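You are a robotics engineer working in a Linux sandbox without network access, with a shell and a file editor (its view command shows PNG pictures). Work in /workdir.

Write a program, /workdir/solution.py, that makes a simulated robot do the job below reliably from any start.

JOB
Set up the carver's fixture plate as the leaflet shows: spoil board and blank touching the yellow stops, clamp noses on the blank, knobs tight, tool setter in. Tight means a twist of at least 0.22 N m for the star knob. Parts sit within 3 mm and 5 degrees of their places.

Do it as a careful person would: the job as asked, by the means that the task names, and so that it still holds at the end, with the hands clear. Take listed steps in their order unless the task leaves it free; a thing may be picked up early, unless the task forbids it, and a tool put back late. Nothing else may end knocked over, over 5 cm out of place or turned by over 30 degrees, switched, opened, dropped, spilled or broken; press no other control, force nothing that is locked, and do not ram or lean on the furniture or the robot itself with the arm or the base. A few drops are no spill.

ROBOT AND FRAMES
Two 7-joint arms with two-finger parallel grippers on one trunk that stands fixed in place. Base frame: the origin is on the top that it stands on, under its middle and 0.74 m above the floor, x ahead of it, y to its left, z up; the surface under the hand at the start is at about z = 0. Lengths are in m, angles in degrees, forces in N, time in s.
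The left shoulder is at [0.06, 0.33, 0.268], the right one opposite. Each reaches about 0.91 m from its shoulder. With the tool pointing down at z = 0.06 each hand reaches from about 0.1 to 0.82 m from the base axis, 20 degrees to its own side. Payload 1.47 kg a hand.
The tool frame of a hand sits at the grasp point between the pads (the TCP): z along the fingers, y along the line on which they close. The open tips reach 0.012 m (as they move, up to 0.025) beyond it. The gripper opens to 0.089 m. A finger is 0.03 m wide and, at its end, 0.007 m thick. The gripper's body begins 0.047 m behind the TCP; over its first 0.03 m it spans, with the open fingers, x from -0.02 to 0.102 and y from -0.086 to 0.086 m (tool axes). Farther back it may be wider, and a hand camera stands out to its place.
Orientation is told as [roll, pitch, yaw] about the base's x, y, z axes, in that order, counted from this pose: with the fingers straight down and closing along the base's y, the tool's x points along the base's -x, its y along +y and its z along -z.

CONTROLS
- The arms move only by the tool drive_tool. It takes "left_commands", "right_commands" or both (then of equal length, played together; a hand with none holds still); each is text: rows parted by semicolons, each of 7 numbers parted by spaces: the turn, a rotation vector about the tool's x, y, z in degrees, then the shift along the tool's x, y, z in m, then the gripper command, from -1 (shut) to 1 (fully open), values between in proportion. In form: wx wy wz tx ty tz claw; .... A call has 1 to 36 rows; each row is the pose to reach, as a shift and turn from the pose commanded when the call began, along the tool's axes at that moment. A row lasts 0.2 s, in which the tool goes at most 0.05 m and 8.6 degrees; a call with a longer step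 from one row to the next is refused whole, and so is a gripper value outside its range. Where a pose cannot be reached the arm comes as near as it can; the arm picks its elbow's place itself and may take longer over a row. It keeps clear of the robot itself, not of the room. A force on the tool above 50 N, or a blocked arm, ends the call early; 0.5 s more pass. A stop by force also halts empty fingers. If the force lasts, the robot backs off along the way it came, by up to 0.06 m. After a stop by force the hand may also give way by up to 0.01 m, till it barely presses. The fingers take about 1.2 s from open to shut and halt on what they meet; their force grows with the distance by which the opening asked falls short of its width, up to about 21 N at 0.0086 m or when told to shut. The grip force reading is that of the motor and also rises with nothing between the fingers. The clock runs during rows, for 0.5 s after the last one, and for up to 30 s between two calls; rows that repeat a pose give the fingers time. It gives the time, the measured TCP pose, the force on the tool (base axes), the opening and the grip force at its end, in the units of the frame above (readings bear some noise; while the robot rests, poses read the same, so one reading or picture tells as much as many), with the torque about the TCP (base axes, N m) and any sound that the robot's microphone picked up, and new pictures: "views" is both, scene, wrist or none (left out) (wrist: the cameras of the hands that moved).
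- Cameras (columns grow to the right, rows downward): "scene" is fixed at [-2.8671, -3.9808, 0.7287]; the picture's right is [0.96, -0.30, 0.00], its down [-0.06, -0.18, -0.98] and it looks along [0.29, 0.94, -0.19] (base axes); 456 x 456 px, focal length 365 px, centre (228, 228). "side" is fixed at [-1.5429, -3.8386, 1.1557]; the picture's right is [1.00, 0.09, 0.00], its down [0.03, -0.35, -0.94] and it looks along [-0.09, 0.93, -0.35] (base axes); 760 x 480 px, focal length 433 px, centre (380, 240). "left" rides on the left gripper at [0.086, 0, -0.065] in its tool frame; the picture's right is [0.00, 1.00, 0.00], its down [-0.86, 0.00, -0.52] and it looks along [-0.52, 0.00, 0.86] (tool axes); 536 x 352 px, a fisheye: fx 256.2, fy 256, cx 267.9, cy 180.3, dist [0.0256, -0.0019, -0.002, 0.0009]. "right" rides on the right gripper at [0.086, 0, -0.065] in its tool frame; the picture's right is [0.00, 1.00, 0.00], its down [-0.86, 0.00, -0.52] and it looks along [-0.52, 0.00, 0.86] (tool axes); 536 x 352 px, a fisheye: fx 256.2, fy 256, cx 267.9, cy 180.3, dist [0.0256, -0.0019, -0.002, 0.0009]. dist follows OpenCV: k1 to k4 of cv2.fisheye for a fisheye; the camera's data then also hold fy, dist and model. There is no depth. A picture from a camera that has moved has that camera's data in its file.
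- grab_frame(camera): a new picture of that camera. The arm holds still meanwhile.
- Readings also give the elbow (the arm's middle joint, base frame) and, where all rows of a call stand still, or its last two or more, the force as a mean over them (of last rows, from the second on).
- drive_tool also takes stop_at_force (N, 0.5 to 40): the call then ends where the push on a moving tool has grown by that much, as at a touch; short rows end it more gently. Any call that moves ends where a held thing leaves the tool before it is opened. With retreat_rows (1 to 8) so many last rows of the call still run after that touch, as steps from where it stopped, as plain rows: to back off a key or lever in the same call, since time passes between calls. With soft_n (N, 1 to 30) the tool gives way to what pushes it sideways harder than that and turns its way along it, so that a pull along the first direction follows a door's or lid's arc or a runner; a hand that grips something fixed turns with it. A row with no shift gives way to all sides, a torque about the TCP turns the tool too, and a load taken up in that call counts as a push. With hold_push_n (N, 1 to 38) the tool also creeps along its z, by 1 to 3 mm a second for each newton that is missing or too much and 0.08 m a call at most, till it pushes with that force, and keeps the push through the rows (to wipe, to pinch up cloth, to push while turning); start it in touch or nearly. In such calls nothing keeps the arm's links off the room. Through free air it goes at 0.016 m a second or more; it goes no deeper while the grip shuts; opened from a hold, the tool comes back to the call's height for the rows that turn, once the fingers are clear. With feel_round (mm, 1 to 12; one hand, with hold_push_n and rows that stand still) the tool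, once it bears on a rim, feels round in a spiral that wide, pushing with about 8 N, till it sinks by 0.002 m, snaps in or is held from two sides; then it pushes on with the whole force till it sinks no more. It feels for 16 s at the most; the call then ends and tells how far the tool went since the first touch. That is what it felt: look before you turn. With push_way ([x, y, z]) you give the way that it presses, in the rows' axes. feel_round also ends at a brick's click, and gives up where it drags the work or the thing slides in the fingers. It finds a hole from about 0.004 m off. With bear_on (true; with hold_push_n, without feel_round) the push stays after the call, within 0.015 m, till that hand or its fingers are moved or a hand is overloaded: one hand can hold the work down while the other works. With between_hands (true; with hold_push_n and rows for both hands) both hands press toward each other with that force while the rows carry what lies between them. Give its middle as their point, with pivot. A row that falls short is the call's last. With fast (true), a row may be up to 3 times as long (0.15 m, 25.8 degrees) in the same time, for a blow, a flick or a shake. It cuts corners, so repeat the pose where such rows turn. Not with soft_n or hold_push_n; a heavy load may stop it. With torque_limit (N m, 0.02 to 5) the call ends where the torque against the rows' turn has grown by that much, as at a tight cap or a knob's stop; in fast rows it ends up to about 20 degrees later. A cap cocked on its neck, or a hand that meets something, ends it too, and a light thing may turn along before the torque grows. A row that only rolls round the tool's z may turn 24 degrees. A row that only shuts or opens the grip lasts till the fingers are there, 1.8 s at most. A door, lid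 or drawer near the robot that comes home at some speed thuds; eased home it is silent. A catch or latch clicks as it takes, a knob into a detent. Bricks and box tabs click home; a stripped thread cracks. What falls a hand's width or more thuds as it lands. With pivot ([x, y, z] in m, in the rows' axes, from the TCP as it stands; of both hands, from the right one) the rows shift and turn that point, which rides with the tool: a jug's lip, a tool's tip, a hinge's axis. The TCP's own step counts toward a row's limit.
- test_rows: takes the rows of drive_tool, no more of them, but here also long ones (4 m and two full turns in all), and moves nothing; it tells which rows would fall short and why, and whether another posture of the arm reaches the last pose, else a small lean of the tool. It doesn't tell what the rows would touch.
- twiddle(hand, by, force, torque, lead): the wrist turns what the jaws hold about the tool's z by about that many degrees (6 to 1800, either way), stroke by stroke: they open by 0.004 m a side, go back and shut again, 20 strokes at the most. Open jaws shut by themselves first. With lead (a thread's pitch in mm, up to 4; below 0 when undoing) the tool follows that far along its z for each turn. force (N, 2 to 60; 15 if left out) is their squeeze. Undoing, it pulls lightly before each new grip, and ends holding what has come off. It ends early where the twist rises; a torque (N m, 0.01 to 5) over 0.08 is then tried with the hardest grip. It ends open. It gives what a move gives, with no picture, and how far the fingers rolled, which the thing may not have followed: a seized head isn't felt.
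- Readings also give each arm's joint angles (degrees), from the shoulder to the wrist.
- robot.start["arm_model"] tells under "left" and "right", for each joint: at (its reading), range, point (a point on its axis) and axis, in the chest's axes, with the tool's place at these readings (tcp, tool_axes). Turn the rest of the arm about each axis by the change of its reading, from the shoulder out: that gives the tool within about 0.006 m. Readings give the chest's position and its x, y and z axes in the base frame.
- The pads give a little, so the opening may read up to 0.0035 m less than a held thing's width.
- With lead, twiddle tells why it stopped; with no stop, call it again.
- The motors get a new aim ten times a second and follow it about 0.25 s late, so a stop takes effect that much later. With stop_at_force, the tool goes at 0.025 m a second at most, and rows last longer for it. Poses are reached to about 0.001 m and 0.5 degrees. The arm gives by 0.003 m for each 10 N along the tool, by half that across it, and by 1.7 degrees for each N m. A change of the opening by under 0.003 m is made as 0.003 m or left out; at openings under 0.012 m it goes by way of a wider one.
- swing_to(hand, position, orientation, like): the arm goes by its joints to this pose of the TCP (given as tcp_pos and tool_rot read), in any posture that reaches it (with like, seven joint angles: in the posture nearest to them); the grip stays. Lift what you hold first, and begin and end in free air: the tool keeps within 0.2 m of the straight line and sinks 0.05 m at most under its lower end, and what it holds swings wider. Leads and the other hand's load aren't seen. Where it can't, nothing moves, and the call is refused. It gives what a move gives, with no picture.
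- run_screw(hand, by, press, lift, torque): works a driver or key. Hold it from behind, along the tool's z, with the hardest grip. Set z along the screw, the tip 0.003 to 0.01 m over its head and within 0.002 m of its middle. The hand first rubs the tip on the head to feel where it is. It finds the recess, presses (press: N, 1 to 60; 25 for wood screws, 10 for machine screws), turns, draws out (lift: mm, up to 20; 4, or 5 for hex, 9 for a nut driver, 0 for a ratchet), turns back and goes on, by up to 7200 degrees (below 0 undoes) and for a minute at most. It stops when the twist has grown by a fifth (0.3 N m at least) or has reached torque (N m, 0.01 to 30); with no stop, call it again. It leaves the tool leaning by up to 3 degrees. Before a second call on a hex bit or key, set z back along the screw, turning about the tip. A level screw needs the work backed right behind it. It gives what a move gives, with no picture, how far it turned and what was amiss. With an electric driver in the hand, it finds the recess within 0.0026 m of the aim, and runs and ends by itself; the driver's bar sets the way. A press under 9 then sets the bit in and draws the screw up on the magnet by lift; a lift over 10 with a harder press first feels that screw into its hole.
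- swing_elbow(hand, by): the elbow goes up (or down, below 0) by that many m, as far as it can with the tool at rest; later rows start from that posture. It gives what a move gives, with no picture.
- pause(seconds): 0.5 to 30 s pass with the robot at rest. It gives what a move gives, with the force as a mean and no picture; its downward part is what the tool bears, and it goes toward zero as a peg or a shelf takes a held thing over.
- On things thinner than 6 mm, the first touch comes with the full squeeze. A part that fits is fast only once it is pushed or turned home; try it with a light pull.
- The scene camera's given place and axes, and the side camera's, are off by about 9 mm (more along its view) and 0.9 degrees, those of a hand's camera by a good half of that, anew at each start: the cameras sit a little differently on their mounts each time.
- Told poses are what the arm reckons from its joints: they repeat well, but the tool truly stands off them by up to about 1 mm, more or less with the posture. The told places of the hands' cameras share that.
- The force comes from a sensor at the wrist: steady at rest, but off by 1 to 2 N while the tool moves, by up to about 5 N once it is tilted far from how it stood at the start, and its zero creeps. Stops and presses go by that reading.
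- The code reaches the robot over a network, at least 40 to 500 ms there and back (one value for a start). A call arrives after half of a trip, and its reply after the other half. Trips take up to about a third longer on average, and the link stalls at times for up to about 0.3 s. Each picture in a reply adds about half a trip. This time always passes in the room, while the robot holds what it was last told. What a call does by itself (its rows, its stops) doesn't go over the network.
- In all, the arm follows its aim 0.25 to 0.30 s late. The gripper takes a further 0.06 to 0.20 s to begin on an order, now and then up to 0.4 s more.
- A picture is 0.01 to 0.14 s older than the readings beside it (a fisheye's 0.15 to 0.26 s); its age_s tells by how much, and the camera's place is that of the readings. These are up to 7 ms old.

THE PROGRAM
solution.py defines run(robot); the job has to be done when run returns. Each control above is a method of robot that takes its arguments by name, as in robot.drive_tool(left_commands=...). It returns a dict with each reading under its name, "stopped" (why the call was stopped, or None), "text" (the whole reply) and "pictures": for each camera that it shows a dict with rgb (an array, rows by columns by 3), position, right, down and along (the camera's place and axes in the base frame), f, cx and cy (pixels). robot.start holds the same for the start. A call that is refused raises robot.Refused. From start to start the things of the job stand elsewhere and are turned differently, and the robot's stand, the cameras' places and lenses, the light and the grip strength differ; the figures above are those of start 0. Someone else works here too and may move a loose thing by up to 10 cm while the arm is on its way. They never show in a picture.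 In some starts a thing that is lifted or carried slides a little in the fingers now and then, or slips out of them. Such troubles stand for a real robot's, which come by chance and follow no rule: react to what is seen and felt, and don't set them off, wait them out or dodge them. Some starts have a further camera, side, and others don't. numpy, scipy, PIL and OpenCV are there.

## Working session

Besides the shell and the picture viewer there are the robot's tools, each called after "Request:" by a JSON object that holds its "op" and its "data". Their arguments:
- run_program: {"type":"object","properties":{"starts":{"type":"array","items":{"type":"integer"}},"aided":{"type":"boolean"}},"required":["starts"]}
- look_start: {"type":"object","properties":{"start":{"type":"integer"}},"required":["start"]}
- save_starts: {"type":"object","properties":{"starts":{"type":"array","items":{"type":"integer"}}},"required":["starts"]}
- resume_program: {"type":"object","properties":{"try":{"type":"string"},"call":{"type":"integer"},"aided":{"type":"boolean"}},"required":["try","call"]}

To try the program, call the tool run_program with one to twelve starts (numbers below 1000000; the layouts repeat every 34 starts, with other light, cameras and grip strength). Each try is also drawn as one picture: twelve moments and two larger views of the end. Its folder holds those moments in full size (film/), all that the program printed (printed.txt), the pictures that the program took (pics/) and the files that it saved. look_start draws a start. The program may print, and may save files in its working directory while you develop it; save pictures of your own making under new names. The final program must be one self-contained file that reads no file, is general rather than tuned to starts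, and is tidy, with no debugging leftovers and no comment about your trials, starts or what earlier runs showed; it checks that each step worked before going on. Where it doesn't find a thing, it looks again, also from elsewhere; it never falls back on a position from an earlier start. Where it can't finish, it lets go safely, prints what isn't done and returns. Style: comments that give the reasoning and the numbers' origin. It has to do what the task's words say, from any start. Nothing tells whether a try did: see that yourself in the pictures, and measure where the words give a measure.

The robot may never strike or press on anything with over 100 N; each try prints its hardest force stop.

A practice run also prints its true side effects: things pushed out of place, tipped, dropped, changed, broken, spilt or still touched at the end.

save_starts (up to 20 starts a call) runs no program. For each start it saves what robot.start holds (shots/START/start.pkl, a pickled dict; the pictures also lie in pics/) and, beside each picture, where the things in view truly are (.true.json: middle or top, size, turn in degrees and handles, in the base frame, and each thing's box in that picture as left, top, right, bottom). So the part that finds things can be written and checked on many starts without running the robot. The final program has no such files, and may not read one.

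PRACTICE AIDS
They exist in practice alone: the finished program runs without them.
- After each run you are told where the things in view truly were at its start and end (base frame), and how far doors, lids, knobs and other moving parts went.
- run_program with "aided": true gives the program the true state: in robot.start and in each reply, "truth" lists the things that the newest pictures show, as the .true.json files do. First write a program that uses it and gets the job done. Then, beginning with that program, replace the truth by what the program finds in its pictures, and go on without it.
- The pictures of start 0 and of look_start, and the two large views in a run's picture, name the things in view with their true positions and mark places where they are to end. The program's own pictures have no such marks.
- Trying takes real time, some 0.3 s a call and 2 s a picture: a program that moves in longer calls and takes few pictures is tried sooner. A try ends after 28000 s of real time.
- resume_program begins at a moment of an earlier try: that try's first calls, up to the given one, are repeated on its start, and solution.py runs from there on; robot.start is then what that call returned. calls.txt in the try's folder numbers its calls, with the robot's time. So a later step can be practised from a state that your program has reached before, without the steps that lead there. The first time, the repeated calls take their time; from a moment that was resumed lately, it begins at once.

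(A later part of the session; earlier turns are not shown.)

```bash
cd /workdir && cat src/b_vision.py
```

```text
# --------------------------------------------------------------------------------------- seeing

ANY = "any colour"


def sample(image, uv):
    uv = uv.astype(np.float32)
    flat = uv.reshape(len(uv), -1, 2)
    out = cv2.remap(image, flat[..., 0], flat[..., 1], cv2.INTER_LINEAR, borderMode=cv2.BORDER_REPLICATE)
    return out.reshape(uv.shape[:-1] + image.shape[2:])


def chroma(rgb):
    """Log ratios red/green and green/blue, which shade leaves alone, and log brightness."""
    log = np.log(cv2.GaussianBlur(rgb.astype(np.float32), (0, 0), 0.8) + 3)
    return log[..., 0] - log[..., 1], log[..., 1] - log[..., 2], log[..., 1]


def bench_tint(rgb):
    """The bench's colour ratios in a wide view, which cancel the camera's colour cast.

    Nearly all of such a view is grey or the yellower bench, so the two are split on green/blue.
    """
    a, b, light = chroma(rgb)
    pale = (abs(a - 0.1) < 0.3) & (abs(b - 0.12) < 0.33) & (light > np.log(60))
    a, b = a[pale], b[pale]
    split = np.percentile(b, [5, 95]).mean()
    for _ in range(6):
        split = (np.median(b[b > split]) + np.median(b[b <= split])) / 2
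    return np.median(a[b > split]), np.median(b[b > split])


class View:
    """A hand camera's picture, with the pose of the tool that it rode on.

    The images derived from it take 12 MB, so only those in use are kept; copies of a view share them.
    """

    def __init__(self, picture, side, tool, mount, tint):
        self.rgb = np.asarray(picture["rgb"])
        self.focal = np.array([picture["f"], picture.get("fy", picture["f"])])
        self.centre = np.array([picture["cx"], picture["cy"]])
        self.dist = np.asarray(picture["dist"])
        self.side, self.tool, self.tint = side, tool, tint
        self.set_mount(mount)
        # The lens draws a circle of about 280 px; outside it the picture is black.
        v, u = np.indices(self.rgb.shape[:2])
        self.clear = np.hypot(u - self.centre[0], v - self.centre[1]) < 1.03 * self.focal[0]
        self.clear[:2] = self.clear[-2:] = self.clear[:, :2] = self.clear[:, -2:] = False
        self.on_bench = self.clear.copy()
        self.painted = {}

    def __hash__(self):
        return id(self.rgb)

    def __eq__(self, other):
        return self.rgb is other.rgb

    @functools.lru_cache(4)
    def colours(self):
        """The two colour ratios against the bench's, and the brightness."""
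        a, b, light = chroma(self.rgb)
        return a - self.tint[0], b - self.tint[1], light

    @functools.lru_cache(4)
    def linear(self):
        """Blur mixes light linearly, so edges are located in gamma-free values."""
        return cv2.GaussianBlur((self.rgb.astype(np.float32) / 255) ** 2.2, (0, 0), 0.5)

    def set_mount(self, mount):
        self.T = self.tool @ mount
        self.eye = self.T[:3, 3]

    def local(self, points):
        return (np.asarray(points) - self.eye) @ self.T[:3, :3]

    def lens(self, local):
        r = np.hypot(local[..., 0], local[..., 1]) + 1e-12
        theta = np.minimum(np.arctan2(r, local[..., 2]), 1.6)
        bent = theta * np.polyval([*self.dist[::-1], 1], theta ** 2)
        return self.centre + self.focal * local[..., :2] * (bent / r)[..., None]

    def project(self, points):
        return self.lens(self.local(points))

    def ground(self, uv, level):
        """Where the rays through pixels meet a level plane; rays that miss it end far away."""
        d = (np.asarray(uv) - self.centre) / self.focal
        bent = theta = norm(d, axis=-1, keepdims=True) + 1e-12
        for _ in range(4):
            theta = bent / np.polyval([*self.dist[::-1], 1], theta ** 2)
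        ray = np.concatenate([d / bent * np.sin(theta), np.cos(theta)], -1) @ self.T[:3, :3].T
        return self.eye + ray * (level - self.eye[2]) / np.minimum(ray[..., 2:], -1e-3)

    def at(self, mask, uv):
        """A mask's values at pixels, False outside the picture."""
        u, v = np.round(uv[..., 0]).astype(int), np.round(uv[..., 1]).astype(int)
        inside = (u >= 0) & (u < mask.shape[1]) & (v >= 0) & (v < mask.shape[0])
        return inside & mask[v * inside, u * inside]

    def cover(self, bodies, grow=0):
        """The pixels that convex bodies (corners in the base frame) cover."""
        mask = np.zeros(self.clear.shape, np.uint8)
        for corners in bodies:
            local = self.local(corners)
            if local[:, 2].max() < 0.005:
                continue
            local[:, 2] = np.maximum(local[:, 2], 0.005)
            rim = local[cv2.convexHull((local[:, :2] / local[:, 2:]).astype(np.float32), returnPoints=False)[:, 0]]
            # Straight edges bend in a fisheye, so each is drawn in pieces.
            t = np.linspace(0, 1, 2 + 60 // len(rim), endpoint=False)[:, None]
            rim = (rim[:, None] * (1 - t) + np.roll(rim, -1, 0)[:, None] * t).reshape(-1, 3)
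            cv2.fillPoly(mask, [np.round(self.lens(rim) * 8).astype(np.int32)], 1, shift=3)
        return cv2.dilate(mask, disc(grow)) > 0

    @functools.lru_cache(12)
    def mask(self, shape):
        """How much each pixel looks like the shape's colour, from 0 to 1.

        The limits lie between the parts' typical ratios against the bench: yellow (0.2, 1.4),
        red (1.3, -0.1), blue (-0.6, -0.8), green (-0.85, 0.35), wood (0.2, 0.1), any grey
        (-0.1, -0.25). They lean toward grey because glare pales the colours.
        """
        a, b, _ = self.colours()
        if shape.kind is STOP:
            return ramp(b - 0.6 * np.maximum(a, 0), 0.3, 0.55) * ramp(a, -0.35, -0.2) * ramp(a, 0.7, 0.5)
        if shape.kind is POST:
            return ramp(a - 0.8 * b, 0.35, 0.6) * ramp(a, 0.22, 0.38)
        if shape.kind is CLAMP:
            return ramp(-a - b, 0.55, 0.8) * ramp(-b, 0.33, 0.45)
        if shape.kind is SETTER:
            return ramp(b - a, 0.08, 0.28) * ramp(-a, 0.1, 0.24)
        if shape.kind is KNOB:
            return self.knob_mask()
        return ramp(a - 0.25 * b, 0.05, 0.11) * ramp(a, 0.5, 0.38) * ramp(b, 0.55, 0.42)

    def knob_mask(self):
        """A knob is colourless and darker than what lies round it; in glare only a little darker.

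        Its sides take the bench's tint, but are 1.7 darker (log units) where shadows are 1.1 at most.
        Toppled, it shows its hub, as yellow as a stop; the star is taken to go on behind that.
        """
        a, b, light = self.colours()
        small = cv2.resize(light, None, fx=0.25, fy=0.25, interpolation=cv2.INTER_AREA)
        around = cv2.morphologyEx(small, cv2.MORPH_CLOSE, np.ones((25, 25), np.uint8))
        darker = cv2.resize(around, light.shape[::-1]) - light
        grey = ramp(np.hypot(a + 0.09, b + 0.25), 0.26, 0.16)
        on_bench = ramp(darker, 0.12, 0.3) * ramp(-b, 0.09, 0.17) * self.on_bench
        side = ramp(darker, 1.15, 1.45) * ramp(np.hypot(a + 0.03, b + 0.08), 0.2, 0.12)
        star = np.maximum(grey * np.maximum(ramp(darker, 0.55, 0.85), on_bench), side)
        closed = cv2.morphologyEx(star, cv2.MORPH_CLOSE, np.ones((41, 41), np.uint8))
        return np.maximum(star, np.minimum(closed, cv2.dilate(self.mask(STOP), disc(3))))

    def wood_kind(self, patch):
        """Against the bench round it, the blank is 0.0 yellower and 0.5 darker (log units),
        the spoil board 0.06 and 0.25, the block 0.19 and 0.05."""
        a, b, light = self.colours()
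        around = (cv2.dilate(patch.astype(np.uint8), disc(14)) > 0) & self.clear & (abs(a) < 0.06) & (abs(b) < 0.12)
        tone = np.median(b[patch])
        if around.sum() > 50:
            darker = np.percentile(light[around], 70) - np.median(light[patch])
            tone += 0.08 * (0.38 - darker) - np.median(b[around])
        return BLANK if tone < 0.028 else SPOIL if tone < 0.135 else BLOCK

    def edges(self, shape, uv, normal, search):
        """How far along each outward normal the shape's colour ends (px), and where it does.

        In place of a shape, DARK asks for the end of a dark patch and ANY for any change of colour.
        """
        steps = np.arange(-search - 3, search + 3.1, 0.5)
        along = uv[:, None] + normal[:, None] * steps[:, None]
        if shape is ANY:
            values = np.dstack([sample(image, along) for image in self.colours()]) * (1, 1, 0.6)
        else:
            values = sample(self.colours()[2], along) / -0.6 if shape is DARK else sample(self.mask(shape), along)
        total = np.cumsum(values, 1)
        k = np.arange(6, len(steps) - 6)
        drop = (total[:, k - 1] - total[:, k - 5] - total[:, k + 4] + total[:, k]) / 4
        if shape is ANY:
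            change = norm(drop, axis=2)
            drop = (change == maximum_filter1d(change, 7, axis=1)) * change / (change + 0.08)
        best = (drop - 0.15 * abs(steps[k]) / search).argmax(1)
        offset, found = steps[k][best], drop[np.arange(len(uv)), best] > 0.5
        # The true edge lies where the colour is half way from the inside's to the outside's.
        for _ in range(2):
            across = offset[:, None] + np.linspace(-2.5, 2.5, 11)
            colours = sample(self.linear(), uv[:, None] + normal[:, None] * across[..., None])
            span = colours[:, :1] - colours[:, -1:]
            share = ((colours - colours[:, -1:]) * span).sum(2) / ((span ** 2).sum(2) + 1e-9)
            share = np.clip(share, 0, 1)
            offset = offset + np.clip(0.5 * (share.sum(1) - 0.5) - 2.5, -1, 1)
        return offset, found

    def outline(self, shape, T):
        """Points (part frame) on the visible outline, their pixels and their outward normals."""
        local = [self.local(apply(T, piece)) for piece in shape.pieces]
        flat = [self.focal * p[:, :2] / np.maximum(p[:, 2:], 0.01) for p in local]
        hulls = [cv2.convexHull(p.astype(np.float32), returnPoints=False)[:, 0] for p in flat]
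        rims = [p[hull] for p, hull in zip(flat, hulls)]
        sides = [np.roll(rim, -1, 0) - rim for rim in rims]
        points, ahead = [], []
        for n, (piece, hull) in enumerate(zip(shape.pieces, hulls)):
            ends = np.r_[0, np.cumsum(norm(sides[n], axis=1))]
            spots = np.arange(0.5, ends[-1], max(1.5, ends[-1] / 250))
            i = np.searchsorted(ends, spots) - 1
            t = ((spots - ends[i]) / (ends[i + 1] - ends[i]))[:, None]
            spot, free = rims[n][i] + t * sides[n][i], np.ones(len(i), bool)
            for m in set(range(len(rims))) - {n}:
                outward = unit(sides[m])[:, ::-1] * (1, -1)
                free &= ((spot[:, None] - rims[m]) * outward).sum(2).max(1) > 0.7
            start, end = piece[hull[i]], piece[np.roll(hull, -1)[i]]
            points.append((start + t * (end - start))[free])
            ahead.append((start + t * (end - start) + 0.0005 * unit(end - start))[free])
        points = np.vstack(points)
        uv = self.project(apply(T, points))
        normal = unit(self.project(apply(T, np.vstack(ahead))) - uv)[:, ::-1] * (1, -1)
        seen = self.at(self.usable(shape), uv)
        return points[seen], uv[seen], normal[seen]

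    def usable(self, shape):
        """Pixels that are neither hidden nor painted in the shape's colour."""
        return self.clear & ~self.painted[shape.kind] if shape.kind in self.painted else self.clear

    def silhouette(self, shape, T):
        """The shape's own colour as a small 0/1 picture, and that picture's top left pixel."""
        rims = [self.project(apply(T, piece)) for piece in shape.pieces]
        if shape.radius > 0.08:
            rims = [self.project(apply(T, shape.skin[::7]))]
        origin = np.floor(np.vstack(rims).min(0)).astype(int)
        size = np.ceil(np.vstack(rims).max(0)).astype(int) - origin + 1
        image = np.zeros(size[::-1], np.float32)
        sight = unit(self.eye - apply(T, shape.middle))
        marks = [self.project(apply(T, c)) for c, facing in shape.marks if sight @ T[:3, :3] @ facing > 0.15]
        for value, group in ((1, rims), (0, marks)):
            for rim in group:
                cv2.fillConvexPoly(image, cv2.convexHull(np.round((rim - origin) * 8).astype(np.int32)), value, shift=3)
        return image, origin

    def agreement(self, shape, T):
        """Shares of the silhouette that are in plain sight, and of those that have the colour."""
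        image, origin = self.silhouette(shape, T)
        uv = np.argwhere(image > 0)[:, ::-1] + origin
        uv = uv[self.at(self.usable(shape), uv)]
        return len(uv) / max(image.sum(), 1), self.mask(shape)[uv[:, 1], uv[:, 0]].mean() if len(uv) else 0.0


# How far a pose may stray from its first guess: shifts along, then turns (radians) about x, y, z.
RESTING = np.array([0.05, 0.05, 0.0003, 0.004, 0.004, 0.5])
ANYHOW = np.array([0.05, 0.05, 0.006, 0.3, 0.3, 0.5])


def fit(shape, guess, views, leeway=RESTING, axes=np.eye(3), searches=(8, 5, 3, 3), colour=None):
    """Move a pose until the shape's outline lies on the edges in the views.

    Returns the pose and its misfit: 0 if every outline point has an edge on it, 1 if none has
    one within 1.5 px. Blur fattens or thins a shape, so each view gets an outline width of its
    own; all but the last may also slip a little, as the arm's error differs with its posture.
    """
    T, state = guess, np.zeros(6 + 3 * len(views))
    pivot = apply(guess, shape.middle)
    prior = np.r_[leeway, [0.3, 0.4, 0.4] * (len(views) - 1), 0.3, 0.01, 0.01] ** -2.0
    for search in (*searches, None):
        rows, gaps, total = [], [], 0
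        for n, view in enumerate(views):
            points, uv, normal = view.outline(shape, T)
            if len(points) < 8:
                continue
            own = np.kron(np.eye(len(views))[n], np.c_[np.ones(len(uv)), normal])
            offset, found = view.edges(colour or shape, uv + normal * (own @ state[6:])[:, None], normal, search or 3)
            total += len(points)
            world = apply(T, points)
            moves = [*axes.T, *(np.cross(axis, world - apply(T, shape.middle)) for axis in axes.T)]
            slopes = [((view.project(world + 1e-5 * move) - uv) * normal).sum(1) / 1e-5 for move in moves]
            rows.append(np.c_[np.transpose(slopes), own][found])
            gaps.append(offset[found])
        if not rows:
            return T, 1.0
        rows, gaps = np.vstack(rows), np.concatenate(gaps)
        if search is None:
            return T, 1 - np.maximum(1 - (gaps / 1.5) ** 2, 0).sum() / total
        step = np.zeros(len(state))
        for scale in (search, search / 2, search / 4, search / 5):
            # Neighbouring edge points err together, so each counts as if it were good to 1 px only.
            weight = 1 / (1 + ((gaps - rows @ step) / scale) ** 2) ** 2
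            step = np.linalg.solve(rows.T * weight @ rows + np.diag(prior), rows.T @ (weight * gaps) - prior * state)
        state += step
        T = (shift(pivot + axes @ state[:3]) @ pose(Rotation.from_rotvec(axes @ state[3:6]).as_matrix())
             @ shift(-pivot) @ guess)


def blobs(mask, least):
    """(pixels, middle) of each patch of a mask that is at least so large, the largest first."""
    count, labels, stats, middles = cv2.connectedComponentsWithStats(mask.astype(np.uint8))
    order = 1 + np.argsort(-stats[1:, cv2.CC_STAT_AREA])
    return [(labels == k, middles[k]) for k in order if stats[k, cv2.CC_STAT_AREA] >= least]


def guess_poses(view, shape, patch, levels):
    """The few resting poses that best account for a patch of colour, each with its rarity."""
    pixels = np.argwhere(patch)[:, ::-1]
    low, high, middle = pixels.min(0), pixels.max(0), pixels.mean(0)
    rim = int(1.3 * shape.radius * view.focal[0] / norm(view.ground(middle, max(levels)) - view.eye)) + 4
    # A covered pixel counts +1 if it belongs to the patch, -1 if it has another colour, 0 if hidden.
    evidence = np.where(patch, 1, np.minimum(2 * view.mask(shape) - 1, 0)) * view.usable(shape)
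    evidence = np.pad(evidence.astype(np.float32), rim)[low[1]:high[1] + 2 * rim + 1, low[0]:high[0] + 2 * rim + 1]
    scored = []
    for level, (turned, yaws, rarity) in itertools.product(levels, shape.rests):
        for yaw in yaws:
            rest = turn(Z, yaw) @ turned
            height = apply(shape.resting(rest, (0, 0), level), shape.middle)[2]
            image, origin = view.silhouette(shape, shape.resting(rest, view.ground(middle, height), level))
            if (np.array(image.shape) <= evidence.shape).all():
                _, score, _, corner = cv2.minMaxLoc(cv2.matchTemplate(evidence, image, cv2.TM_CCORR))
                spot = view.ground(middle + low - rim + corner - origin, height)
                scored.append((score * (1 - rarity), shape.resting(rest, spot, level), rarity + 0.1 * (level > min(levels))))
    scored.sort(key=lambda guess: -guess[0])
    guesses = []
    for score, T, rarity in scored:
        fresh = all(norm(rotation_between(T, other)) > 0.5 or abs(T[2, 3] - other[2, 3]) > 0.005 for other, _ in guesses)
        # The best of each way to rest is tried too, and the upright pose always, as it is by far the likeliest.
        first = all(norm(T[2, :3] - other[2, :3]) > 0.1 for other, _ in guesses)
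        least = 0.8 * (T[2, 2] < 0.9) if first else 0.8 if fresh and len(guesses) < 4 else 1
        if score > max(least * scored[0][0], 0):
            guesses.append((T, rarity))
    return guesses


def hole_doubt(view, T):
    """A clamp's outline is nearly the same both ways round; the dark hole tells its nose end."""
    if abs(T[2, 2]) < 0.7:
        return 0.0
    face = lathe((0.002, 0.01 * (T[2, 2] > 0)))
    hole, other = (view.project(apply(T, face + sign * CLAMP_HOLE)) for sign in (1, -1))
    blue = view.colours()[2] + np.log(view.mask(CLAMP) + 0.3)
    return 0.3 * ramp(sample(blue, hole).mean() - sample(blue, other).mean(), -0.1, 0.2)


def hub_doubt(view, T):
    """A knob's star looks the same from both sides; the share of it on which the hub is amiss tells them apart."""
    star, hub = view.cover([apply(T, piece) for piece in KNOB.pieces]), view.cover([apply(T, KNOB_HUB)])
    behind = apply(inv(T), view.eye)[2] > KNOB_HUB[:, 2].max()
    return (abs(view.mask(STOP) - (hub & ~(star & behind))) * (star | hub) * view.clear).sum() / max((star | hub).sum(), 1)


class Part:
    """One thing on the bench, in the pose that best suits the views that show it.

    held: its pose in the tool frame while it is in a hand; place: its pose on the plate once fitted;
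    picked: the poses from which it has been picked up so far.
    """

    def __init__(self, shape, guesses, views):
        self.shape, self.held, self.place, self.picked = shape, None, None, []
        self.settle(guesses, views)

    def settle(self, guesses, views):
        def tried(guess, rarity, leeway):
            T, misfit = fit(self.shape, guess, views, leeway)
            # It cannot have sunk into what it lies on.
            T = shift(max(self.shape.lowest(guess) * (leeway is RESTING) - self.shape.lowest(T), 0) * Z) @ T
            doubt = hole_doubt(views[-1], T) if self.shape is CLAMP else 0
            if self.shape is KNOB:
                both = (T, T @ HUB_REVERSED) if abs(T[2, 2]) < 0.3 else (T,)
                doubt, T = min(((np.mean([hub_doubt(view, T) for view in views]), T) for T in both), key=lambda pair: pair[0])
            return misfit + rarity + doubt, misfit, T, rarity

        results = sorted((tried(T, rarity, RESTING) for T, rarity in guesses), key=lambda result: result[0])
        self.guesses = [(T, rarity) for _, _, T, rarity in results]
        if results[0][1] > 0.25 and spread(views, apply(results[0][2], self.shape.middle)) > 25:
            # It may lean on something, which only views from different sides can tell.
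            results += [tried(T, rarity + 0.13, ANYHOW) for T, rarity in self.guesses[:3]]
        _, self.misfit, self.T, _ = min(results, key=lambda result: result[0])
        self.views = views

    def take_in(self, sighting):
        """Weigh a new sighting together with the earlier views that bear it out."""
        earlier = [view for view in self.views if sighting.shown_in(view)]
        earlier.sort(key=lambda view: -norm(view.eye - sighting.middle))
        kept = self.guesses[:1] if earlier and self.shape is sighting.shape else []
        self.shape = sighting.shape
        guesses = [(T @ ROLLED_OVER if self.shape is CLAMP and T[:3, 2] @ self.T[:3, 2] < -0.5 else T, rarity)
                   for T, rarity in sighting.guesses + kept]
        self.settle(guesses, earlier[-2:] + sighting.views)

    def shown_in(self, view):
        seen, coloured = view.agreement(self.shape, self.T)
        return seen > 0.6 and coloured > 0.55

    @property
    def middle(self):
        return apply(self.T, self.shape.middle)

    @property
    def range(self):
        return min((norm(self.middle - view.eye) for view in self.views), default=1.0)

    @property
    def certain(self):
        """Seen from close by; anything but an upright pose that suits well also needs a second view."""
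        plain = self.lean < 3 and self.misfit < 0.28
        return self.range < 0.27 and self.misfit < 0.45 and (plain or spread(self.views, self.middle) > 25)

    @property
    def lean(self):
        return angle(self.T[:3, 2], Z)

    @property
    def bodies(self):
        return [apply(self.T, piece) for piece in (*self.shape.pieces, *(corners for corners, _ in self.shape.marks))]


def spread(views, point):
    """The widest angle between the lines on which views see a point."""
    return max(angle(a.eye - point, b.eye - point) for a in views for b in views)


def sight_circle(view, plate, xy, radius, shape):
    """The pixel of the middle of a ring or hole on the plate, or None if its rim isn't all seen."""
    spokes = lathe((1, 0))
    centre = np.array([*xy, 0.0])
    for search in (5, 2):
        rim = centre + radius * spokes
        uv = view.project(apply(plate, rim))
        outward = view.project(apply(plate, rim + 0.001 * spokes)) - uv
        if not view.at(view.clear, uv).all():
            return None
        offset, found = view.edges(shape, uv, unit(outward), search)
        grown = 0.001 * offset / norm(outward, axis=1)
        for limit in (0.003, 0.001, 0.0005):
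            if found.sum() < 19:
                return None
            terms = np.c_[spokes[:, :2], np.ones(len(spokes))]
            change = np.linalg.lstsq(terms[found], grown[found], rcond=None)[0]
            found &= abs(grown - terms @ change) < limit
        centre[:2] += change[:2]
    return view.project(apply(plate, centre)) if found.sum() >= 19 and abs(change[2]) < 0.0012 else None


def find_plate(views):
    """A rough pose of the plate from its pattern of coloured rings, or None."""
    marks = [(shape, view.ground(middle, PLATE_TOP)[:2]) for view in views for shape in (STOP, POST, SETTER)
             for _, middle in blobs((view.mask(shape) > 0.5) & view.clear, 20)]
    if not marks:
        return None
    spots = np.array([spot for _, spot in marks])
    rings = np.array([xy for xy, _, _ in RINGS])
    alike = np.array([[shape is colour for shape, _ in marks] for _, _, colour in RINGS])
    best = (4.0, None)
    for (i, m), (j, n) in itertools.combinations(np.argwhere(alike), 2):
        drawn, seen = rings[j] - rings[i], spots[n] - spots[m]
        if i == j or abs(norm(drawn) - norm(seen)) > 0.012:
            continue
        T = turn(Z, np.degrees(np.arctan2(seen[1], seen[0]) - np.arctan2(drawn[1], drawn[0])))
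        T[:3, 3] = [*((spots[m] + spots[n] - T[:2, :2] @ (rings[i] + rings[j])) / 2), PLATE_TOP]
        gaps = norm((rings @ T[:2, :2].T + T[:2, 3])[:, None] - spots, axis=2) + ~alike
        score = np.maximum(1 - (gaps.min(1) / 0.015) ** 2, 0).sum()
        if score > best[0]:
            best = (score, T)
    return best[1]


def calibrate(views, plate):
    """The camera's true mount and the plate's pose, from views with the wrist turned in between.

    A mount error turns with the wrist while the plate stays put, which tells the two apart; the
    rings' known spacing gives the camera's height. Returns the mount, the plate and the rms (px).
    """
    def unpack(v):
        return (CAMERA_MOUNT @ pose(Rotation.from_rotvec(v[3:6]).as_matrix(), v[:3]),
                shift([v[6], v[7], 0]) @ plate @ turn(Z, np.degrees(v[8])))

    def gaps(v):
        mount, found = unpack(v)
        for view in views:
            view.set_mount(mount)
        errors = [view.project(apply(found, [*xy, 0])) - uv for view, xy, uv in sightings]
        return np.r_[np.ravel(errors), v[:3] / 0.01, v[3:6] / 0.02]

    sightings, v = [], np.zeros(9)
    for view in views:
        rough = find_plate([view])
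        if rough is not None:
            sightings += [(view, xy, uv) for xy, radius, shape in RINGS
                          if (uv := sight_circle(view, rough, xy, radius, shape)) is not None]
    for _ in range(3):
        if len(sightings) < 12:
            return None, None, np.inf
        result = least_squares(gaps, v, x_scale=0.001, loss="soft_l1", f_scale=0.4)
        v, errors = result.x, gaps(result.x)[:-6]
        sightings = [(view, xy, uv) for view in views for xy, radius, shape in CIRCLES
                     if (uv := sight_circle(view, unpack(v)[1], xy, radius, shape)) is not None]
    return *unpack(v), np.sqrt(np.mean(errors ** 2))


def plate_seen_from(view, plate, near):
    """The plate as this one view has it, best near a point: cancels the arm's posture error."""
    rows, gaps = [], []
    for xy, radius, shape in CIRCLES:
        uv = sight_circle(view, plate, xy, radius, shape)
        if uv is not None:
            spot = apply(plate, [*xy, 0])
            error = 0.2 + 4 * norm((spot - near)[:2])
            rows.append((view.project(spot + 1e-4 * np.eye(3)) - view.project(spot)).T / 1e-4 / error)
            gaps.append((uv - view.project(spot)) / error)
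    if len(rows) < 2:
        return plate
    rows, gaps = np.vstack(rows), np.concatenate(gaps)
    # The arm is told to within about 1 mm, and most of that is already in its own calibration.
    move = least_squares(lambda d: np.r_[rows @ d - gaps, d / (0.001, 0.001, 0.0005)], np.zeros(3),
                         x_scale=0.001, loss="soft_l1").x
    return shift(move) @ plate


def bench_share(views, points):
    """For points on the bench's level: how often they have its colour, and how often they are seen."""
    hits, seen = 0, 0
    for view in views:
        uv = view.project(points)
        visible = view.at(view.clear, uv)
        a, b, _ = view.colours()
        hits = hits + (visible & view.at((abs(a) < 0.11) & (abs(b) < 0.125), uv))
        seen = seen + visible
    return hits, seen


def bench_edge(views, start, direction, across):
    """How far from start the bench's colour reaches along a direction, over a strip across it."""
    steps = np.arange(0, 0.9, 0.005)
    points = start + steps[:, None, None] * direction + across[:, None] * np.cross(Z, direction)
    hits, seen = bench_share(views, points)
    # The edge is where the evidence for the bench's colour stops adding up.
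    last = np.cumsum(hits.sum(1) - 0.3 * seen.sum(1)).argmax()
    return steps[last] if hits[last].any() and seen[last + 1:last + 8].sum() >= 20 else None


def find_leaflet(views, plate):
    """The leaflet's pose: bench colour lies just outside its foot and lower sides, none inside."""
    foot, side = np.linspace(-0.205, 0.205, 30), np.linspace(0.005, 0.1, 10)
    slope = unit(LEAFLET_BODY[1] - LEAFLET_BODY[0])

    def border(inset):
        return np.vstack([np.outer(foot, Y) + inset * (slope if inset > 0 else X)]
                         + [np.outer(side, slope) + sign * (0.21 - inset) * Y for sign in (1, -1)])

    best = plate @ shift([0.19, 0, -PLATE_TOP])
    for inset, reach, swing, count in ((0.02, 0.14, 6, 15), (0.008, 0.024, 3, 9), (0.003, 0.006, 1, 7)):
        steps = np.linspace(-reach, reach, count)
        poses = [best @ shift([x, y, 0]) @ turn(Z, a) for x in steps for y in steps for a in np.linspace(-swing, swing, 5)]
        inside, outside = (np.array([apply(T, points) for T in poses]) for points in (border(inset), border(-inset)))
        scores = bench_share(views, outside)[0].sum(1) - 2 * bench_share(views, inside)[0].sum(1)
        best = poses[scores.argmax()]
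    return best
```

```bash
cd /workdir && cat src/c_motion.py
```

```text
# --------------------------------------------------------------------------------------- moving

# Apart from the leaflet, the highest thing is a knob set on its stud's tip, at 0.086 m.
CLUTTER = 0.09
HOVER = CLUTTER + 0.015
# Air to leave round the arm's links, which settle up to 0.01 m off the planned posture, and round
# the hand and the robot's own parts, whose places are known better. On its way it takes more.
AIR, CLOSE_AIR, WAY_AIR = 0.016, 0.006, 0.028
# How much of that air may be gone once the arm has settled.
SETTLING = 0.0055
# swing_to wants this much more than drive_tool toward the mast and the other arm.
SWING_AIR = 0.01
# The robot's own guard zones have their margin built in; rows may still land 1 mm off.
GUARD_AIR = 0.002
# Joint travel left unused: elbow and wrist never pass through straight, where the arm's way is
# hard to foresee, and near the last joint's limit drive_tool would swing the elbow out instead.
JOINT_RESERVE = np.radians([(8, 8), (8, 8), (8, 8), (35, 6), (6, 6), (103, 35), (22, 22)])
# With the upper arm twisted further than this (radians), swing_to often finds no way on.
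PLAIN_TWIST = 1.5
# An idle arm waits folded high over its own shoulder, where the other can pass under it.
REST = np.radians([0, -30, 0, 70, 0, 125, 0])
# A joint's weight in the length of a way: the first ones move the most.
JOINT_WEIGHTS = np.array([1, 1, 0.8, 0.8, 0.5, 0.5, 0.3])
# The right arm's links as balls, sized from the other hand's pictures; the left is its mirror image.
# Each is (joint that carries it, x, y, z from the shoulder with all joints at zero, radius).
LINK_BALLS = np.array([
    (0, 0, 0, 0, 0.066), (1, 0, 0.073, 0, 0.062), (1, 0, 0.073, 0.06, 0.06), (1, 0, 0.071, 0.113, 0.06),
    (1, 0, 0, 0.13, 0.057), (2, 0, 0, 0.19, 0.056), (2, 0.005, 0.012, 0.255, 0.057), (2, 0.052, 0.035, 0.293, 0.057),
    (3, 0.052, -0.02, 0.293, 0.056), (3, 0.052, -0.075, 0.293, 0.059), (3, 0.014, -0.075, 0.335, 0.058),
    (3, -0.025, -0.063, 0.375, 0.058), (3, -0.025, 0, 0.385, 0.056), (3, -0.025, 0, 0.44, 0.056),
    (4, -0.025, 0, 0.49, 0.055), (4, -0.025, -0.035, 0.54, 0.048), (4, -0.025, -0.054, 0.59, 0.047),
    (4, -0.025, -0.048, 0.637, 0.052), (5, -0.025, 0.016, 0.636, 0.054), (5, -0.065, 0, 0.636, 0.052),
    (6, -0.101, 0, 0.64, 0.056), (6, -0.101, 0, 0.707, 0.052)])


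def hand_balls(opening):
    """The gripper and its camera as (x, y, z, radius) in the tool frame."""
    w, tip = opening / 2, tip_reach(opening)
    pairs = [(0, w + 0.005, tip - 0.014, 0.019), (0, w + 0.012, tip - 0.046, 0.022),
             (0, min(w + 0.022, 0.06), tip - 0.08, 0.03), (0.003, 0.028, -0.075, 0.037), (0, 0.022, -0.122, 0.045)]
    single = [(-0.04, 0, -0.1, 0.03), (0.058, 0, -0.107, 0.026), (0.092, 0, -0.081, 0.029)]
    return np.array(pairs + [(x, -y, z, r) for x, y, z, r in pairs] + single)


def ball_gap(points, balls):
    """How far each point lies outside the nearest of some balls."""
    return (cdist(points.reshape(-1, 3), balls[:, :3]) - balls[:, 3]).min(1).reshape(points.shape[:-1])


def apply_each(poses, points):
    return (poses[..., :3, :3] @ points[..., None])[..., 0] + poses[..., :3, 3]


def carry(tools, points):
    """Points of the tool frame in the base frame, for each of many tool poses."""
    return points @ tools[:, :3, :3].transpose(0, 2, 1) + tools[:, None, :3, 3]


class Room:
    """What the arms keep clear of. The bench stands in a corner, with walls left and ahead.

    Until they are seen, the walls count as close and the leaflet as standing anywhere.
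    """

    def __init__(self):
        self.left, self.front = 0.48, 0.66
        self.leaflet = None

    @property
    def floor(self):
        return LEAFLET_BODY[:, 2].max() + 0.01 if self.leaflet is None else CLUTTER

    def gap(self, points):
        # The bench is 1.2 m wide; on the next one, nothing tall stands within 0.22 m of it.
        gaps = [self.left - points[..., 1], self.front - points[..., 0], points[..., 1] - self.left + 1.42]
        if self.leaflet is not None:
            local = apply(inv(self.leaflet), points)
            gaps.append((local @ LEAFLET_FACES[:, :3].T + LEAFLET_FACES[:, 3]).max(-1))
        return np.min(gaps, 0)


class Chain:
    """An arm's kinematics, for many postures (radians) at once."""

    def __init__(self, start, side):
        model = start["arm_model"][side]
        chest = pose(Rotation.from_matrix(np.transpose(start["chest axes"])).as_matrix(), start["chest position"])
        self.told = np.radians(model["at"])
        self.limits = np.radians(model["range"]) + JOINT_RESERVE * (1, -1)
        self.points = apply(chest, model["point"])
        self.axes = unit(np.array(model["axis"]) @ chest[:3, :3].T)
        self.tool = chest @ pose(Rotation.from_matrix(np.transpose(model["tool_axes"])).as_matrix(), model["tcp"])
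        self.shoulder = self.points[0]
        self.column = COLUMN + (*self.shoulder[:2], 0, 0)
        self.handed = np.sign(self.axes[0, 2])
        self.carriers = LINK_BALLS[:, 0].astype(int)
        upright = self.shoulder + LINK_BALLS[:, 1:4] * (1, self.handed, 1)
        self.middles = apply_each(inv(self.moves(np.zeros((1, 7)))[0, self.carriers]), upright)

    def moves(self, q):
        """How each link has moved from the posture for which the model was told."""
        K = np.cross(np.eye(3), self.axes[:, None])
        change = (q - self.told)[..., None, None]
        moves = np.tile(np.eye(4), (len(q), 7, 1, 1))
        moves[..., :3, :3] += np.sin(change) * K + (1 - np.cos(change)) * (K @ K)
        moves[..., :3, 3] = self.points - apply_each(moves, self.points)
        for joint in range(1, 7):
            moves[:, joint] = moves[:, joint - 1] @ moves[:, joint]
        return moves

    def forward(self, q):
        """The tool poses, and a point on and the direction of each joint's axis."""
        moves = self.moves(q)
        points = apply_each(moves, self.points)
        return moves[:, 6] @ self.tool, points, apply_each(moves, self.points + self.axes) - points

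    def solve(self, targets, q):
        """The postures nearest to q that reach the targets, as drive_tool picks them, and which do."""
        q, todo = q.copy(), np.arange(len(q))
        for _ in range(25):
            tools, points, axes = self.forward(q[todo])
            turns = Rotation.from_matrix(targets[todo, :3, :3] @ tools[:, :3, :3].transpose(0, 2, 1)).as_rotvec()
            error = np.hstack([targets[todo, :3, 3] - tools[:, :3, 3], 0.3 * turns])
            J = np.concatenate([np.cross(axes, tools[:, None, :3, 3] - points), 0.3 * axes], 2)
            step = (J @ np.linalg.solve(J.transpose(0, 2, 1) @ J + 2e-4 * np.eye(6), error[..., None]))[..., 0]
            q[todo] += step / np.maximum(1, abs(step).max(1, keepdims=True) / 0.35)
            todo = todo[abs(error).max(1) > 2e-4]
            if not len(todo):
                break
        return q, ~np.isin(np.arange(len(q)), todo)

    def postures(self, targets):
        """All postures for each target, with the number of the target that each one reaches.

        With the last joint given, the wrist's place is known; that fixes the elbow's bend, and the
        rest follows in closed form, twice for the wrist and twice again for the shoulder.
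        """
        def about(axis, angles):
            return Rotation.from_rotvec(np.outer(angles, axis)).as_matrix()

        def seen_from(R, v):
            return (v[..., None, :] @ R)[:, 0]

        (tool,), (points,), _ = self.forward(np.zeros((1, 7)))
        upper, fore, hand = np.diff([points[1], points[3], points[5], tool[:3, 3]], axis=0)
        choices = itertools.product(range(len(targets)), np.linspace(*self.limits[6], 42)[1:-1], (1, -1))
        which, q7, branch = np.array(list(choices)).T
        which, twist = which.astype(int), self.handed * Z
        R6 = targets[which, :3, :3] @ tool[:3, :3].T @ about(twist, -q7)
        wrist = targets[which, :3, 3] - R6 @ hand - self.shoulder
        bend = ((wrist ** 2).sum(1) - upper @ upper - fore @ fore) / (2 * norm(upper) * norm(fore))
        q4 = np.radians(angle(upper, fore)) + np.arccos(np.clip(bend, -1, 1))
        in4, in6 = seen_from(about(Y, q4), upper) + fore, seen_from(R6, wrist)
        lean = in4[:, 2] / np.hypot(in6[:, 0], in6[:, 2])
        q6 = np.arctan2(-in6[:, 0], in6[:, 2]) + branch * np.arccos(np.clip(lean, -1, 1))
        R5 = R6 @ about(Y, -q6)
        in5 = seen_from(R5, wrist) * np.sign(in4[:, :1])
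        q5 = self.handed * np.arctan2(-in5[:, 1], in5[:, 0])
        R3 = R5 @ about(twist, -q5) @ about(Y, -q4)
        q1, q3 = self.handed * np.arctan2([R3[:, 1, 2], R3[:, 2, 1]], [R3[:, 0, 2], -R3[:, 2, 0]])
        q = np.c_[q1, np.arccos(np.clip(R3[:, 2, 2], -1, 1)), q3, q4, q5, q6, q7]
        q = np.vstack([q, q * (1, -1, 1, 1, 1, 1, 1) + (np.pi, 0, np.pi, 0, 0, 0, 0)])
        q = (q + np.pi) % (2 * np.pi) - np.pi
        keep = np.tile((abs(bend) < 1) & (abs(lean) < 1), 2) & self.allows(q)
        return q[keep], np.tile(which, 2)[keep]

    def guard_gap(self, points):
        """How far points lie outside the zone round this arm's column that the robot keeps its hands out of.

        By test_rows it is 0.068 m in radius, and set forward by 17 mm at the foot and 7 mm higher up.
        """
        x, y, z = np.moveaxis(points - self.shoulder * (1, 1, 0), -1, 0)
        return np.hypot(x - np.where(z < 0.095, 0.017, 0.007), y) - 0.068 + np.maximum(z - 0.19, 0)

    def allows(self, q):
        return ((q > self.limits[:, 0]) & (q < self.limits[:, 1])).all(1)

    def balls(self, q, hand):
        """The tool poses, and the middles and radii of the links' balls followed by the hand's."""
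        moves = self.moves(q)
        tools = moves[:, 6] @ self.tool
        middles = np.concatenate([apply_each(moves[:, self.carriers], self.middles), carry(tools, hand[:, :3])], 1)
        return tools, middles, np.r_[LINK_BALLS[:, 4], hand[:, 3]]


class Arm:
    """One arm with its hand and camera. load: the held part's corners in the tool frame."""

    def __init__(self, robot, side, room):
        self.robot, self.side, self.room = robot, side, room
        self.chain = Chain(robot.start, side)
        self.other = None
        self.mount, self.plate = CAMERA_MOUNT, None
        self.tint = bench_tint(np.asarray(robot.start["pictures"][side]["rgb"]))
        self.aim, self.load = FULL_OPENING, NO_LOAD
        self.tried, self.shunned = self.chain.told, []
        self.trail = collections.deque(maxlen=12)
        self.dice = np.random.default_rng(0)
        self.read(robot.start)

    def read(self, reply):
        rotation = Rotation.from_euler("xyz", reply[self.side + "_tool_rot"], degrees=True).as_matrix()
        self.T = pose(rotation, reply[self.side + "_tcp_pos"]) @ TOOL_DOWN
        self.q = np.radians(reply[self.side + "_joint angles"])
        self.opening = reply[self.side + "_opening"]
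        self.force = np.array(reply[self.side + "_force"])
        self.reply = reply

    def call(self, control, **arguments):
        """Use one of the robot's controls; tells why it was stopped, if it was."""
        try:
            self.read(getattr(self.robot, control)(**arguments))
        except self.robot.Refused as refusal:
            raise Trouble(f"{control} was refused: {refusal}") from None
        return self.reply["stopped"]

    def rows(self, poses):
        """Rows count from the measured pose, so the servo's steady error cancels out."""
        steps = [inv(self.T) @ T for T in poses]
        rows = [(*Rotation.from_matrix(step[:3, :3]).as_rotvec(degrees=True), *step[:3, 3], 2 * self.aim / FULL_OPENING - 1)
                for step in steps]
        return {self.side + "_commands": "; ".join(" ".join(f"{value:.5f}" for value in row) for row in rows)}

    def foreseen(self, poses):
        """The postures in which drive_tool would go through poses, beginning with the present one."""
        return np.vstack(list(itertools.accumulate(poses, lambda q, T: self.chain.solve(T[None], q)[0], initial=self.q[None])))

    def can_drive(self, poses):
        """Whether the robot finds that it can reach poses, and the arm would stay clear of the room in them."""
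        air = self.clearance(self.foreseen(poses), self.opening, self.load, self.other.q, aloft=False)
        return air.min() > AIR - SETTLING and "fall short" not in self.robot.test_rows(**self.rows(poses))["text"]

    def drive(self, poses, views="none", **options):
        """Go through poses, one a row."""
        for first in range(0, len(poses), 36):
            stopped = self.call("drive_tool", **self.rows(poses[first:first + 36]), views=views, **options)
            if stopped:
                return stopped
        return None

    def move(self, target, step=0.04, start=None, **options):
        """Go straight to a pose; start: where the line begins, if the tool stands a little off it."""
        return self.drive(line(self.T if start is None else start, target, step), **options)

    def feel(self, step):
        """Take a small step and tell the force on the tool once it rests.

        The pose's error is left alone: making up for it reverses joints, which jolts the tips by 2 mm.
        """
        self.drive([shift(step) @ self.T] * 4)
        return np.array(self.reply.get(self.side + "_mean force", self.force))

    def set_opening(self, opening):
        self.aim = float(np.clip(opening, 0, FULL_OPENING))
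        self.drive([self.T] * 2)

    def picture(self):
        """Two still rows first, because a picture is up to 0.26 s older than the readings."""
        self.drive([self.T] * 2, views="wrist")
        if self.side not in self.reply["pictures"]:
            self.call("grab_frame", camera=self.side)
        return self.view()

    def view(self):
        view = View(self.reply["pictures"][self.side], self.side, self.T, self.mount, self.tint)
        view.clear &= ~view.cover([apply(self.T, box(*size)) for size in hand_boxes(self.opening)[:9]], 2)
        return view

    def clearance(self, q, opening, load, other_q, aloft=True):
        """The least air round the arm in each posture; aloft: also under the hand and its load."""
        hand = hand_balls(opening)
        if len(load):
            # Five balls along the load's longest extent.
            middle = load.mean(0)
            along = np.linalg.svd(load - middle, full_matrices=False)[2][0]
            reach = (load - middle) @ along
            girth = norm(load - middle - np.outer(reach, along), axis=1).max()
            spots = middle + np.outer(np.linspace(-1, 1, 5) * max(abs(reach).max() - girth / 2, 0), along)
            hand = np.vstack([hand, np.c_[spots, np.full(5, girth)]])
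        tools, middles, radii = self.chain.balls(q, hand)
        _, theirs, their_radii = self.other.chain.balls(other_q[None], hand_balls(FULL_OPENING))
        robot = np.vstack([MAST, self.other.chain.column, np.c_[theirs[0], their_radii]])
        # Links can meet only if three or more joints lie between them.
        carriers = np.r_[self.chain.carriers, np.full(len(hand), 7)]
        near, far = np.nonzero(carriers[:, None] + 3 <= carriers)
        apart = [ball_gap(middles, robot) - radii - SWING_AIR * aloft,
                 (ball_gap(middles, self.chain.column) - radii)[:, carriers > 2],
                 norm(middles[:, near] - middles[:, far], axis=2) - radii[near] - radii[far]]
        shell = carry(tools, np.vstack([hand_shell(round(opening, 2)), load]))
        gaps = [gap + AIR - CLOSE_AIR for gap in (*apart, self.room.gap(shell))]
        gaps += [arm.chain.guard_gap(shell[:, :len(shell[0]) - len(load)]) + AIR - GUARD_AIR for arm in (self, self.other)]
        gaps += [(self.room.gap(middles) - radii)[:, (carriers > 0) & (carriers < 7)],
                 (middles[..., 2] - radii - self.room.floor + WAY_AIR)[:, (carriers > 1) & (carriers < 6)]]
        if aloft:
            gaps.append(shell[..., 2] - self.room.floor + WAY_AIR)
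        return np.min([gap.reshape(len(q), -1).min(1) for gap in gaps], 0)

    def reach(self, tools, opening, load=NO_LOAD):
        """For each tool pose, the best posture to come straight down on it from, and its cost.

        The cost is infinite where there is none. The other arm is taken to be at rest.
        """
        tools = np.array(tools)
        best, costs = np.zeros((len(tools), 7)), np.full(len(tools), np.inf)
        lifts = np.maximum(HOVER - carry(tools, np.vstack([hand_corners(opening), load]))[..., 2].min(1), 0)
        q, which = self.chain.postures(tools)
        # Prefer a plain posture near the present one, not stretched, with the last joint well in range.
        cost = (0.12 * norm((q - self.q) * JOINT_WEIGHTS, axis=1) + 0.25 * abs(q[:, 2]) + 0.25 * abs(q[:, 4])
                + 0.4 * ramp(abs(q[:, 6]), 2.0, 2.7) + 0.5 * ramp(q[:, 3], 0.9, 0.5) + (abs(q[:, 2]) > PLAIN_TWIST))
        # Each target's postures are tried from the cheapest on, four at a time.
        order = np.lexsort((cost, which))
        rank = np.arange(len(q)) - np.searchsorted(which[order], which[order])
        for batch in range(12):
            trying = order[(rank // 4 == batch) & (cost[order] < costs[which[order]])]
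            posture, air = q[trying], np.full(len(trying), np.inf)
            for share in (0, 0.5, 1):
                if len(trying):
                    raised = tools[which[trying]]
                    raised[:, 2, 3] += share * lifts[which[trying]]
                    posture, reached = self.chain.solve(raised, posture)
                    air = np.minimum(air, self.clearance(posture, opening, load, REST, aloft=share == 1))
                    keep = reached & self.chain.allows(posture) & (air > AIR)
                    trying, posture, air = trying[keep], posture[keep], air[keep]
            # A posture in which things went wrong costs more, and is given up after the third time.
            mishaps = ramp(cdist(posture, np.reshape(self.shunned, (-1, 7))), 0.5, 0.2).sum(1)
            totals = cost[trying] + 0.6 * ramp(air, WAY_AIR, AIR) + np.where(mishaps < 2.5, mishaps, np.inf)
            for n, above, total in zip(which[trying], posture, totals):
                if total < costs[n]:
                    best[n], costs[n] = above, total
        return best, costs

    def route(self, goal):
        """Postures that lead to the goal by straight joint moves, from a lazily checked road map."""
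        def air(q):
            return self.clearance(q, self.opening, self.load, self.other.q)

        def tilt(q):
            return np.degrees(np.arccos(np.clip(-self.chain.forward(q)[0][:, 2, 2], -1, 1)))

        def free(q):
            """Near the ends, which may be tight, less air has to do."""
            needed = (at_ends - 0.003 + 0.025 * cdist(q * JOINT_WEIGHTS, nodes[:2] * JOINT_WEIGHTS)).min(1)
            return (air(q) > np.minimum(needed, WAY_AIR)) & (tilt(q) < most_tilt) & (abs(q[:, 2]) < most_twist)

        nodes, verdicts = np.array([self.q, goal]), {}
        # swing_to keeps to the posture asked for only while the tool points more or less down.
        at_ends, most_tilt = air(nodes), max(45, tilt(nodes).max() + 5)
        most_twist = max(PLAIN_TWIST, *abs(nodes[:, 2])) + 0.3
        for spread in (None, 0, 0.25, 0.5, 0.9, 0.5):
            if spread is not None:
                q = np.linspace(self.q, goal, 7).repeat(8, 0) + self.dice.normal(0, spread, (56, 7))
                raised = self.chain.forward(q)[0]
                raised[:, 2, 3] += np.tile(np.linspace(0.02, 0.23, 8), 7)
                raised[:, :3, :3] = Rotation.from_rotvec(np.cross(Z, raised[:, :3, 2])).as_matrix() @ raised[:, :3, :3]
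                # Out of an awkward posture, the way it came is the likeliest way.
                q = np.vstack([self.chain.solve(raised, q)[0], *(self.trail if spread == 0.25 else ())])
                nodes = np.vstack([nodes, q[self.chain.allows(q) & free(q)]])
            # Every further leg costs a halt; a length of zero means that there is no leg.
            lengths = cdist(nodes * JOINT_WEIGHTS, nodes * JOINT_WEIGHTS) + 0.3
            for _ in range(2 * len(nodes)):
                for leg in [leg for leg, fine in verdicts.items() if not fine]:
                    lengths[leg] = 0
                before = dijkstra(lengths, indices=0, return_predecessors=True)[1]
                way = [1]
                while way[0] > 0:
                    way.insert(0, before[way[0]])
                if way[0] < 0:
                    break
                for a, b in zip(way, way[1:]):
                    if (a, b) not in verdicts:
                        steps = 3 + int(norm((nodes[a] - nodes[b]) * JOINT_WEIGHTS) / 0.04)
                        verdicts[a, b] = free(np.linspace(nodes[a], nodes[b], steps)).all()
                if all(verdicts[leg] for leg in zip(way, way[1:])):
                    return nodes[way[1:]]
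        raise Trouble(f"the {self.side} arm finds no free way")

    def rise(self):
        """Go straight up until the hand and its load are above everything on the bench.

        If the robot's guard holds it down, it first backs out the way the fingers point.
        """
        for back in (0, 0.008, 0.016, 0.016):
            short = HOVER - apply(self.T, np.vstack([hand_corners(self.opening), self.load]))[:, 2].min()
            if short < 0.008:
                return None
            start = self.T @ shift(-back * Z)
            stopped = self.drive([start] * bool(back) + line(start, shift(short * Z) @ start, 0.025))
            if stopped:
                return stopped
        return "it cannot rise"

    def off(self, q):
        """How far the arm stands off a posture, from the elbow on: a plumb upper arm may turn on the spot."""
        here, there = self.chain.balls(np.array([self.q, q]), hand_balls(self.opening))[1]
        return norm(here - there, axis=1)[np.flatnonzero(self.chain.carriers > 1)[0]:].max()

    def legs(self, start, end):
        """swing_to moves all joints evenly unless the tool strays 0.2 m or sinks 0.05 m; such legs are halved."""
        path = self.chain.forward(np.linspace(start, end, 15))[0][:, :3, 3]
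        if norm(path - np.linspace(path[0], path[-1], 15), axis=1).max() < 0.15 and path[:, 2].min() > path[[0, -1], 2].min() - 0.03:
            return [end]
        return self.legs(start, (start + end) / 2) + self.legs((start + end) / 2, end)

    def swing(self, q):
        self.trail.append(self.q)
        tools = self.chain.forward(np.linspace(self.q, q, 15))[0]
        angles = Rotation.from_matrix((tools[-1] @ TOOL_DOWN)[:3, :3]).as_euler("xyz", degrees=True)
        try:
            return self.call("swing_to", hand=self.side, position=tools[-1, :3, 3].tolist(), orientation=angles.tolist(),
                             like=np.degrees(q).tolist())
        except Trouble:
            # drive_tool can follow the same way, if the postures that it will pick are free too.
            rows = [T for a, b in zip(tools, tools[1:]) for T in line(a, b, 0.03)]
            postures = self.foreseen(rows)
            air = self.clearance(postures, self.opening, self.load, self.other.q)
            if air.min() < min(air[0] - 0.003, AIR) or not self.chain.allows(postures[-1:]):
                raise
            return self.drive(rows)

    def travel(self, goal):
        """Go to a posture above the bench's clutter; the way is planned anew if a leg ends off its posture."""
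        self.tried = goal
        stopped = self.rise()
        for _ in range(4 * (not stopped and abs(goal - self.q).max() > 0.01)):
            for q in [q for leg in itertools.pairwise([self.q, *self.route(goal)]) for q in self.legs(*leg)]:
                stopped = self.swing(q)
                if stopped or self.off(q) > 0.025 or abs(self.q - q).max() > 0.3:
                    break
            if stopped or self.off(goal) < 0.025:
                break
        if stopped:
            raise Trouble(f"the {self.side} arm was stopped on its way: {stopped}")
        if norm((self.chain.forward(goal[None])[0][0] - self.T)[:3, 3]) > 0.02:
            raise Trouble(f"the {self.side} arm does not get there")

    def retire(self):
        if abs(self.q - REST).max() > 0.15:
            self.travel(REST)


def line(start, end, step):
    """Poses from start to end, at most step and 7 degrees apart."""
    count = int(max(norm(end[:3, 3] - start[:3, 3]) / step, np.degrees(norm(rotation_between(start, end))) / 7)) + 1
    return [blend(start, end, (n + 1) / count) for n in range(count)]


class Relief:
    """The heights of things on the bench on a 1 mm grid, widened by each of several margins."""
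    CORNER = np.array([-0.15, -0.85])
    MARGINS = (1, 2, 3, 5, 8, 12)

    def __init__(self, bodies):
        # Heights are stored in half millimetres.
        self.height = np.zeros((1700, 1000), np.uint8)
        for corners in sorted(bodies, key=lambda corners: corners[:, 2].max()):
            rim = cv2.convexHull(np.round((corners[:, :2] - self.CORNER) * 8000).astype(np.int32))
            cv2.fillConvexPoly(self.height, rim, min(round(corners[:, 2].max() * 2000), 255), shift=3)
        self.widened = np.stack([cv2.dilate(self.height, disc(margin)) for margin in self.MARGINS], 2)

    def cells(self, points):
        cells = np.clip(np.round((points[..., :2] - self.CORNER) * 1000).astype(int), 0, (999, 1699))
        return cells[..., 1], cells[..., 0]

    def margin(self, points):
        """The widest margin (m) with which points can come straight down to where they are."""
        points = points[points[:, 2] < CLUTTER + 0.005]
        fits = (self.widened[self.cells(points)] / 2000 + 0.0008 < points[:, 2:]).all(0)
        return max(np.compress(fits, self.MARGINS), default=0) / 1000
```

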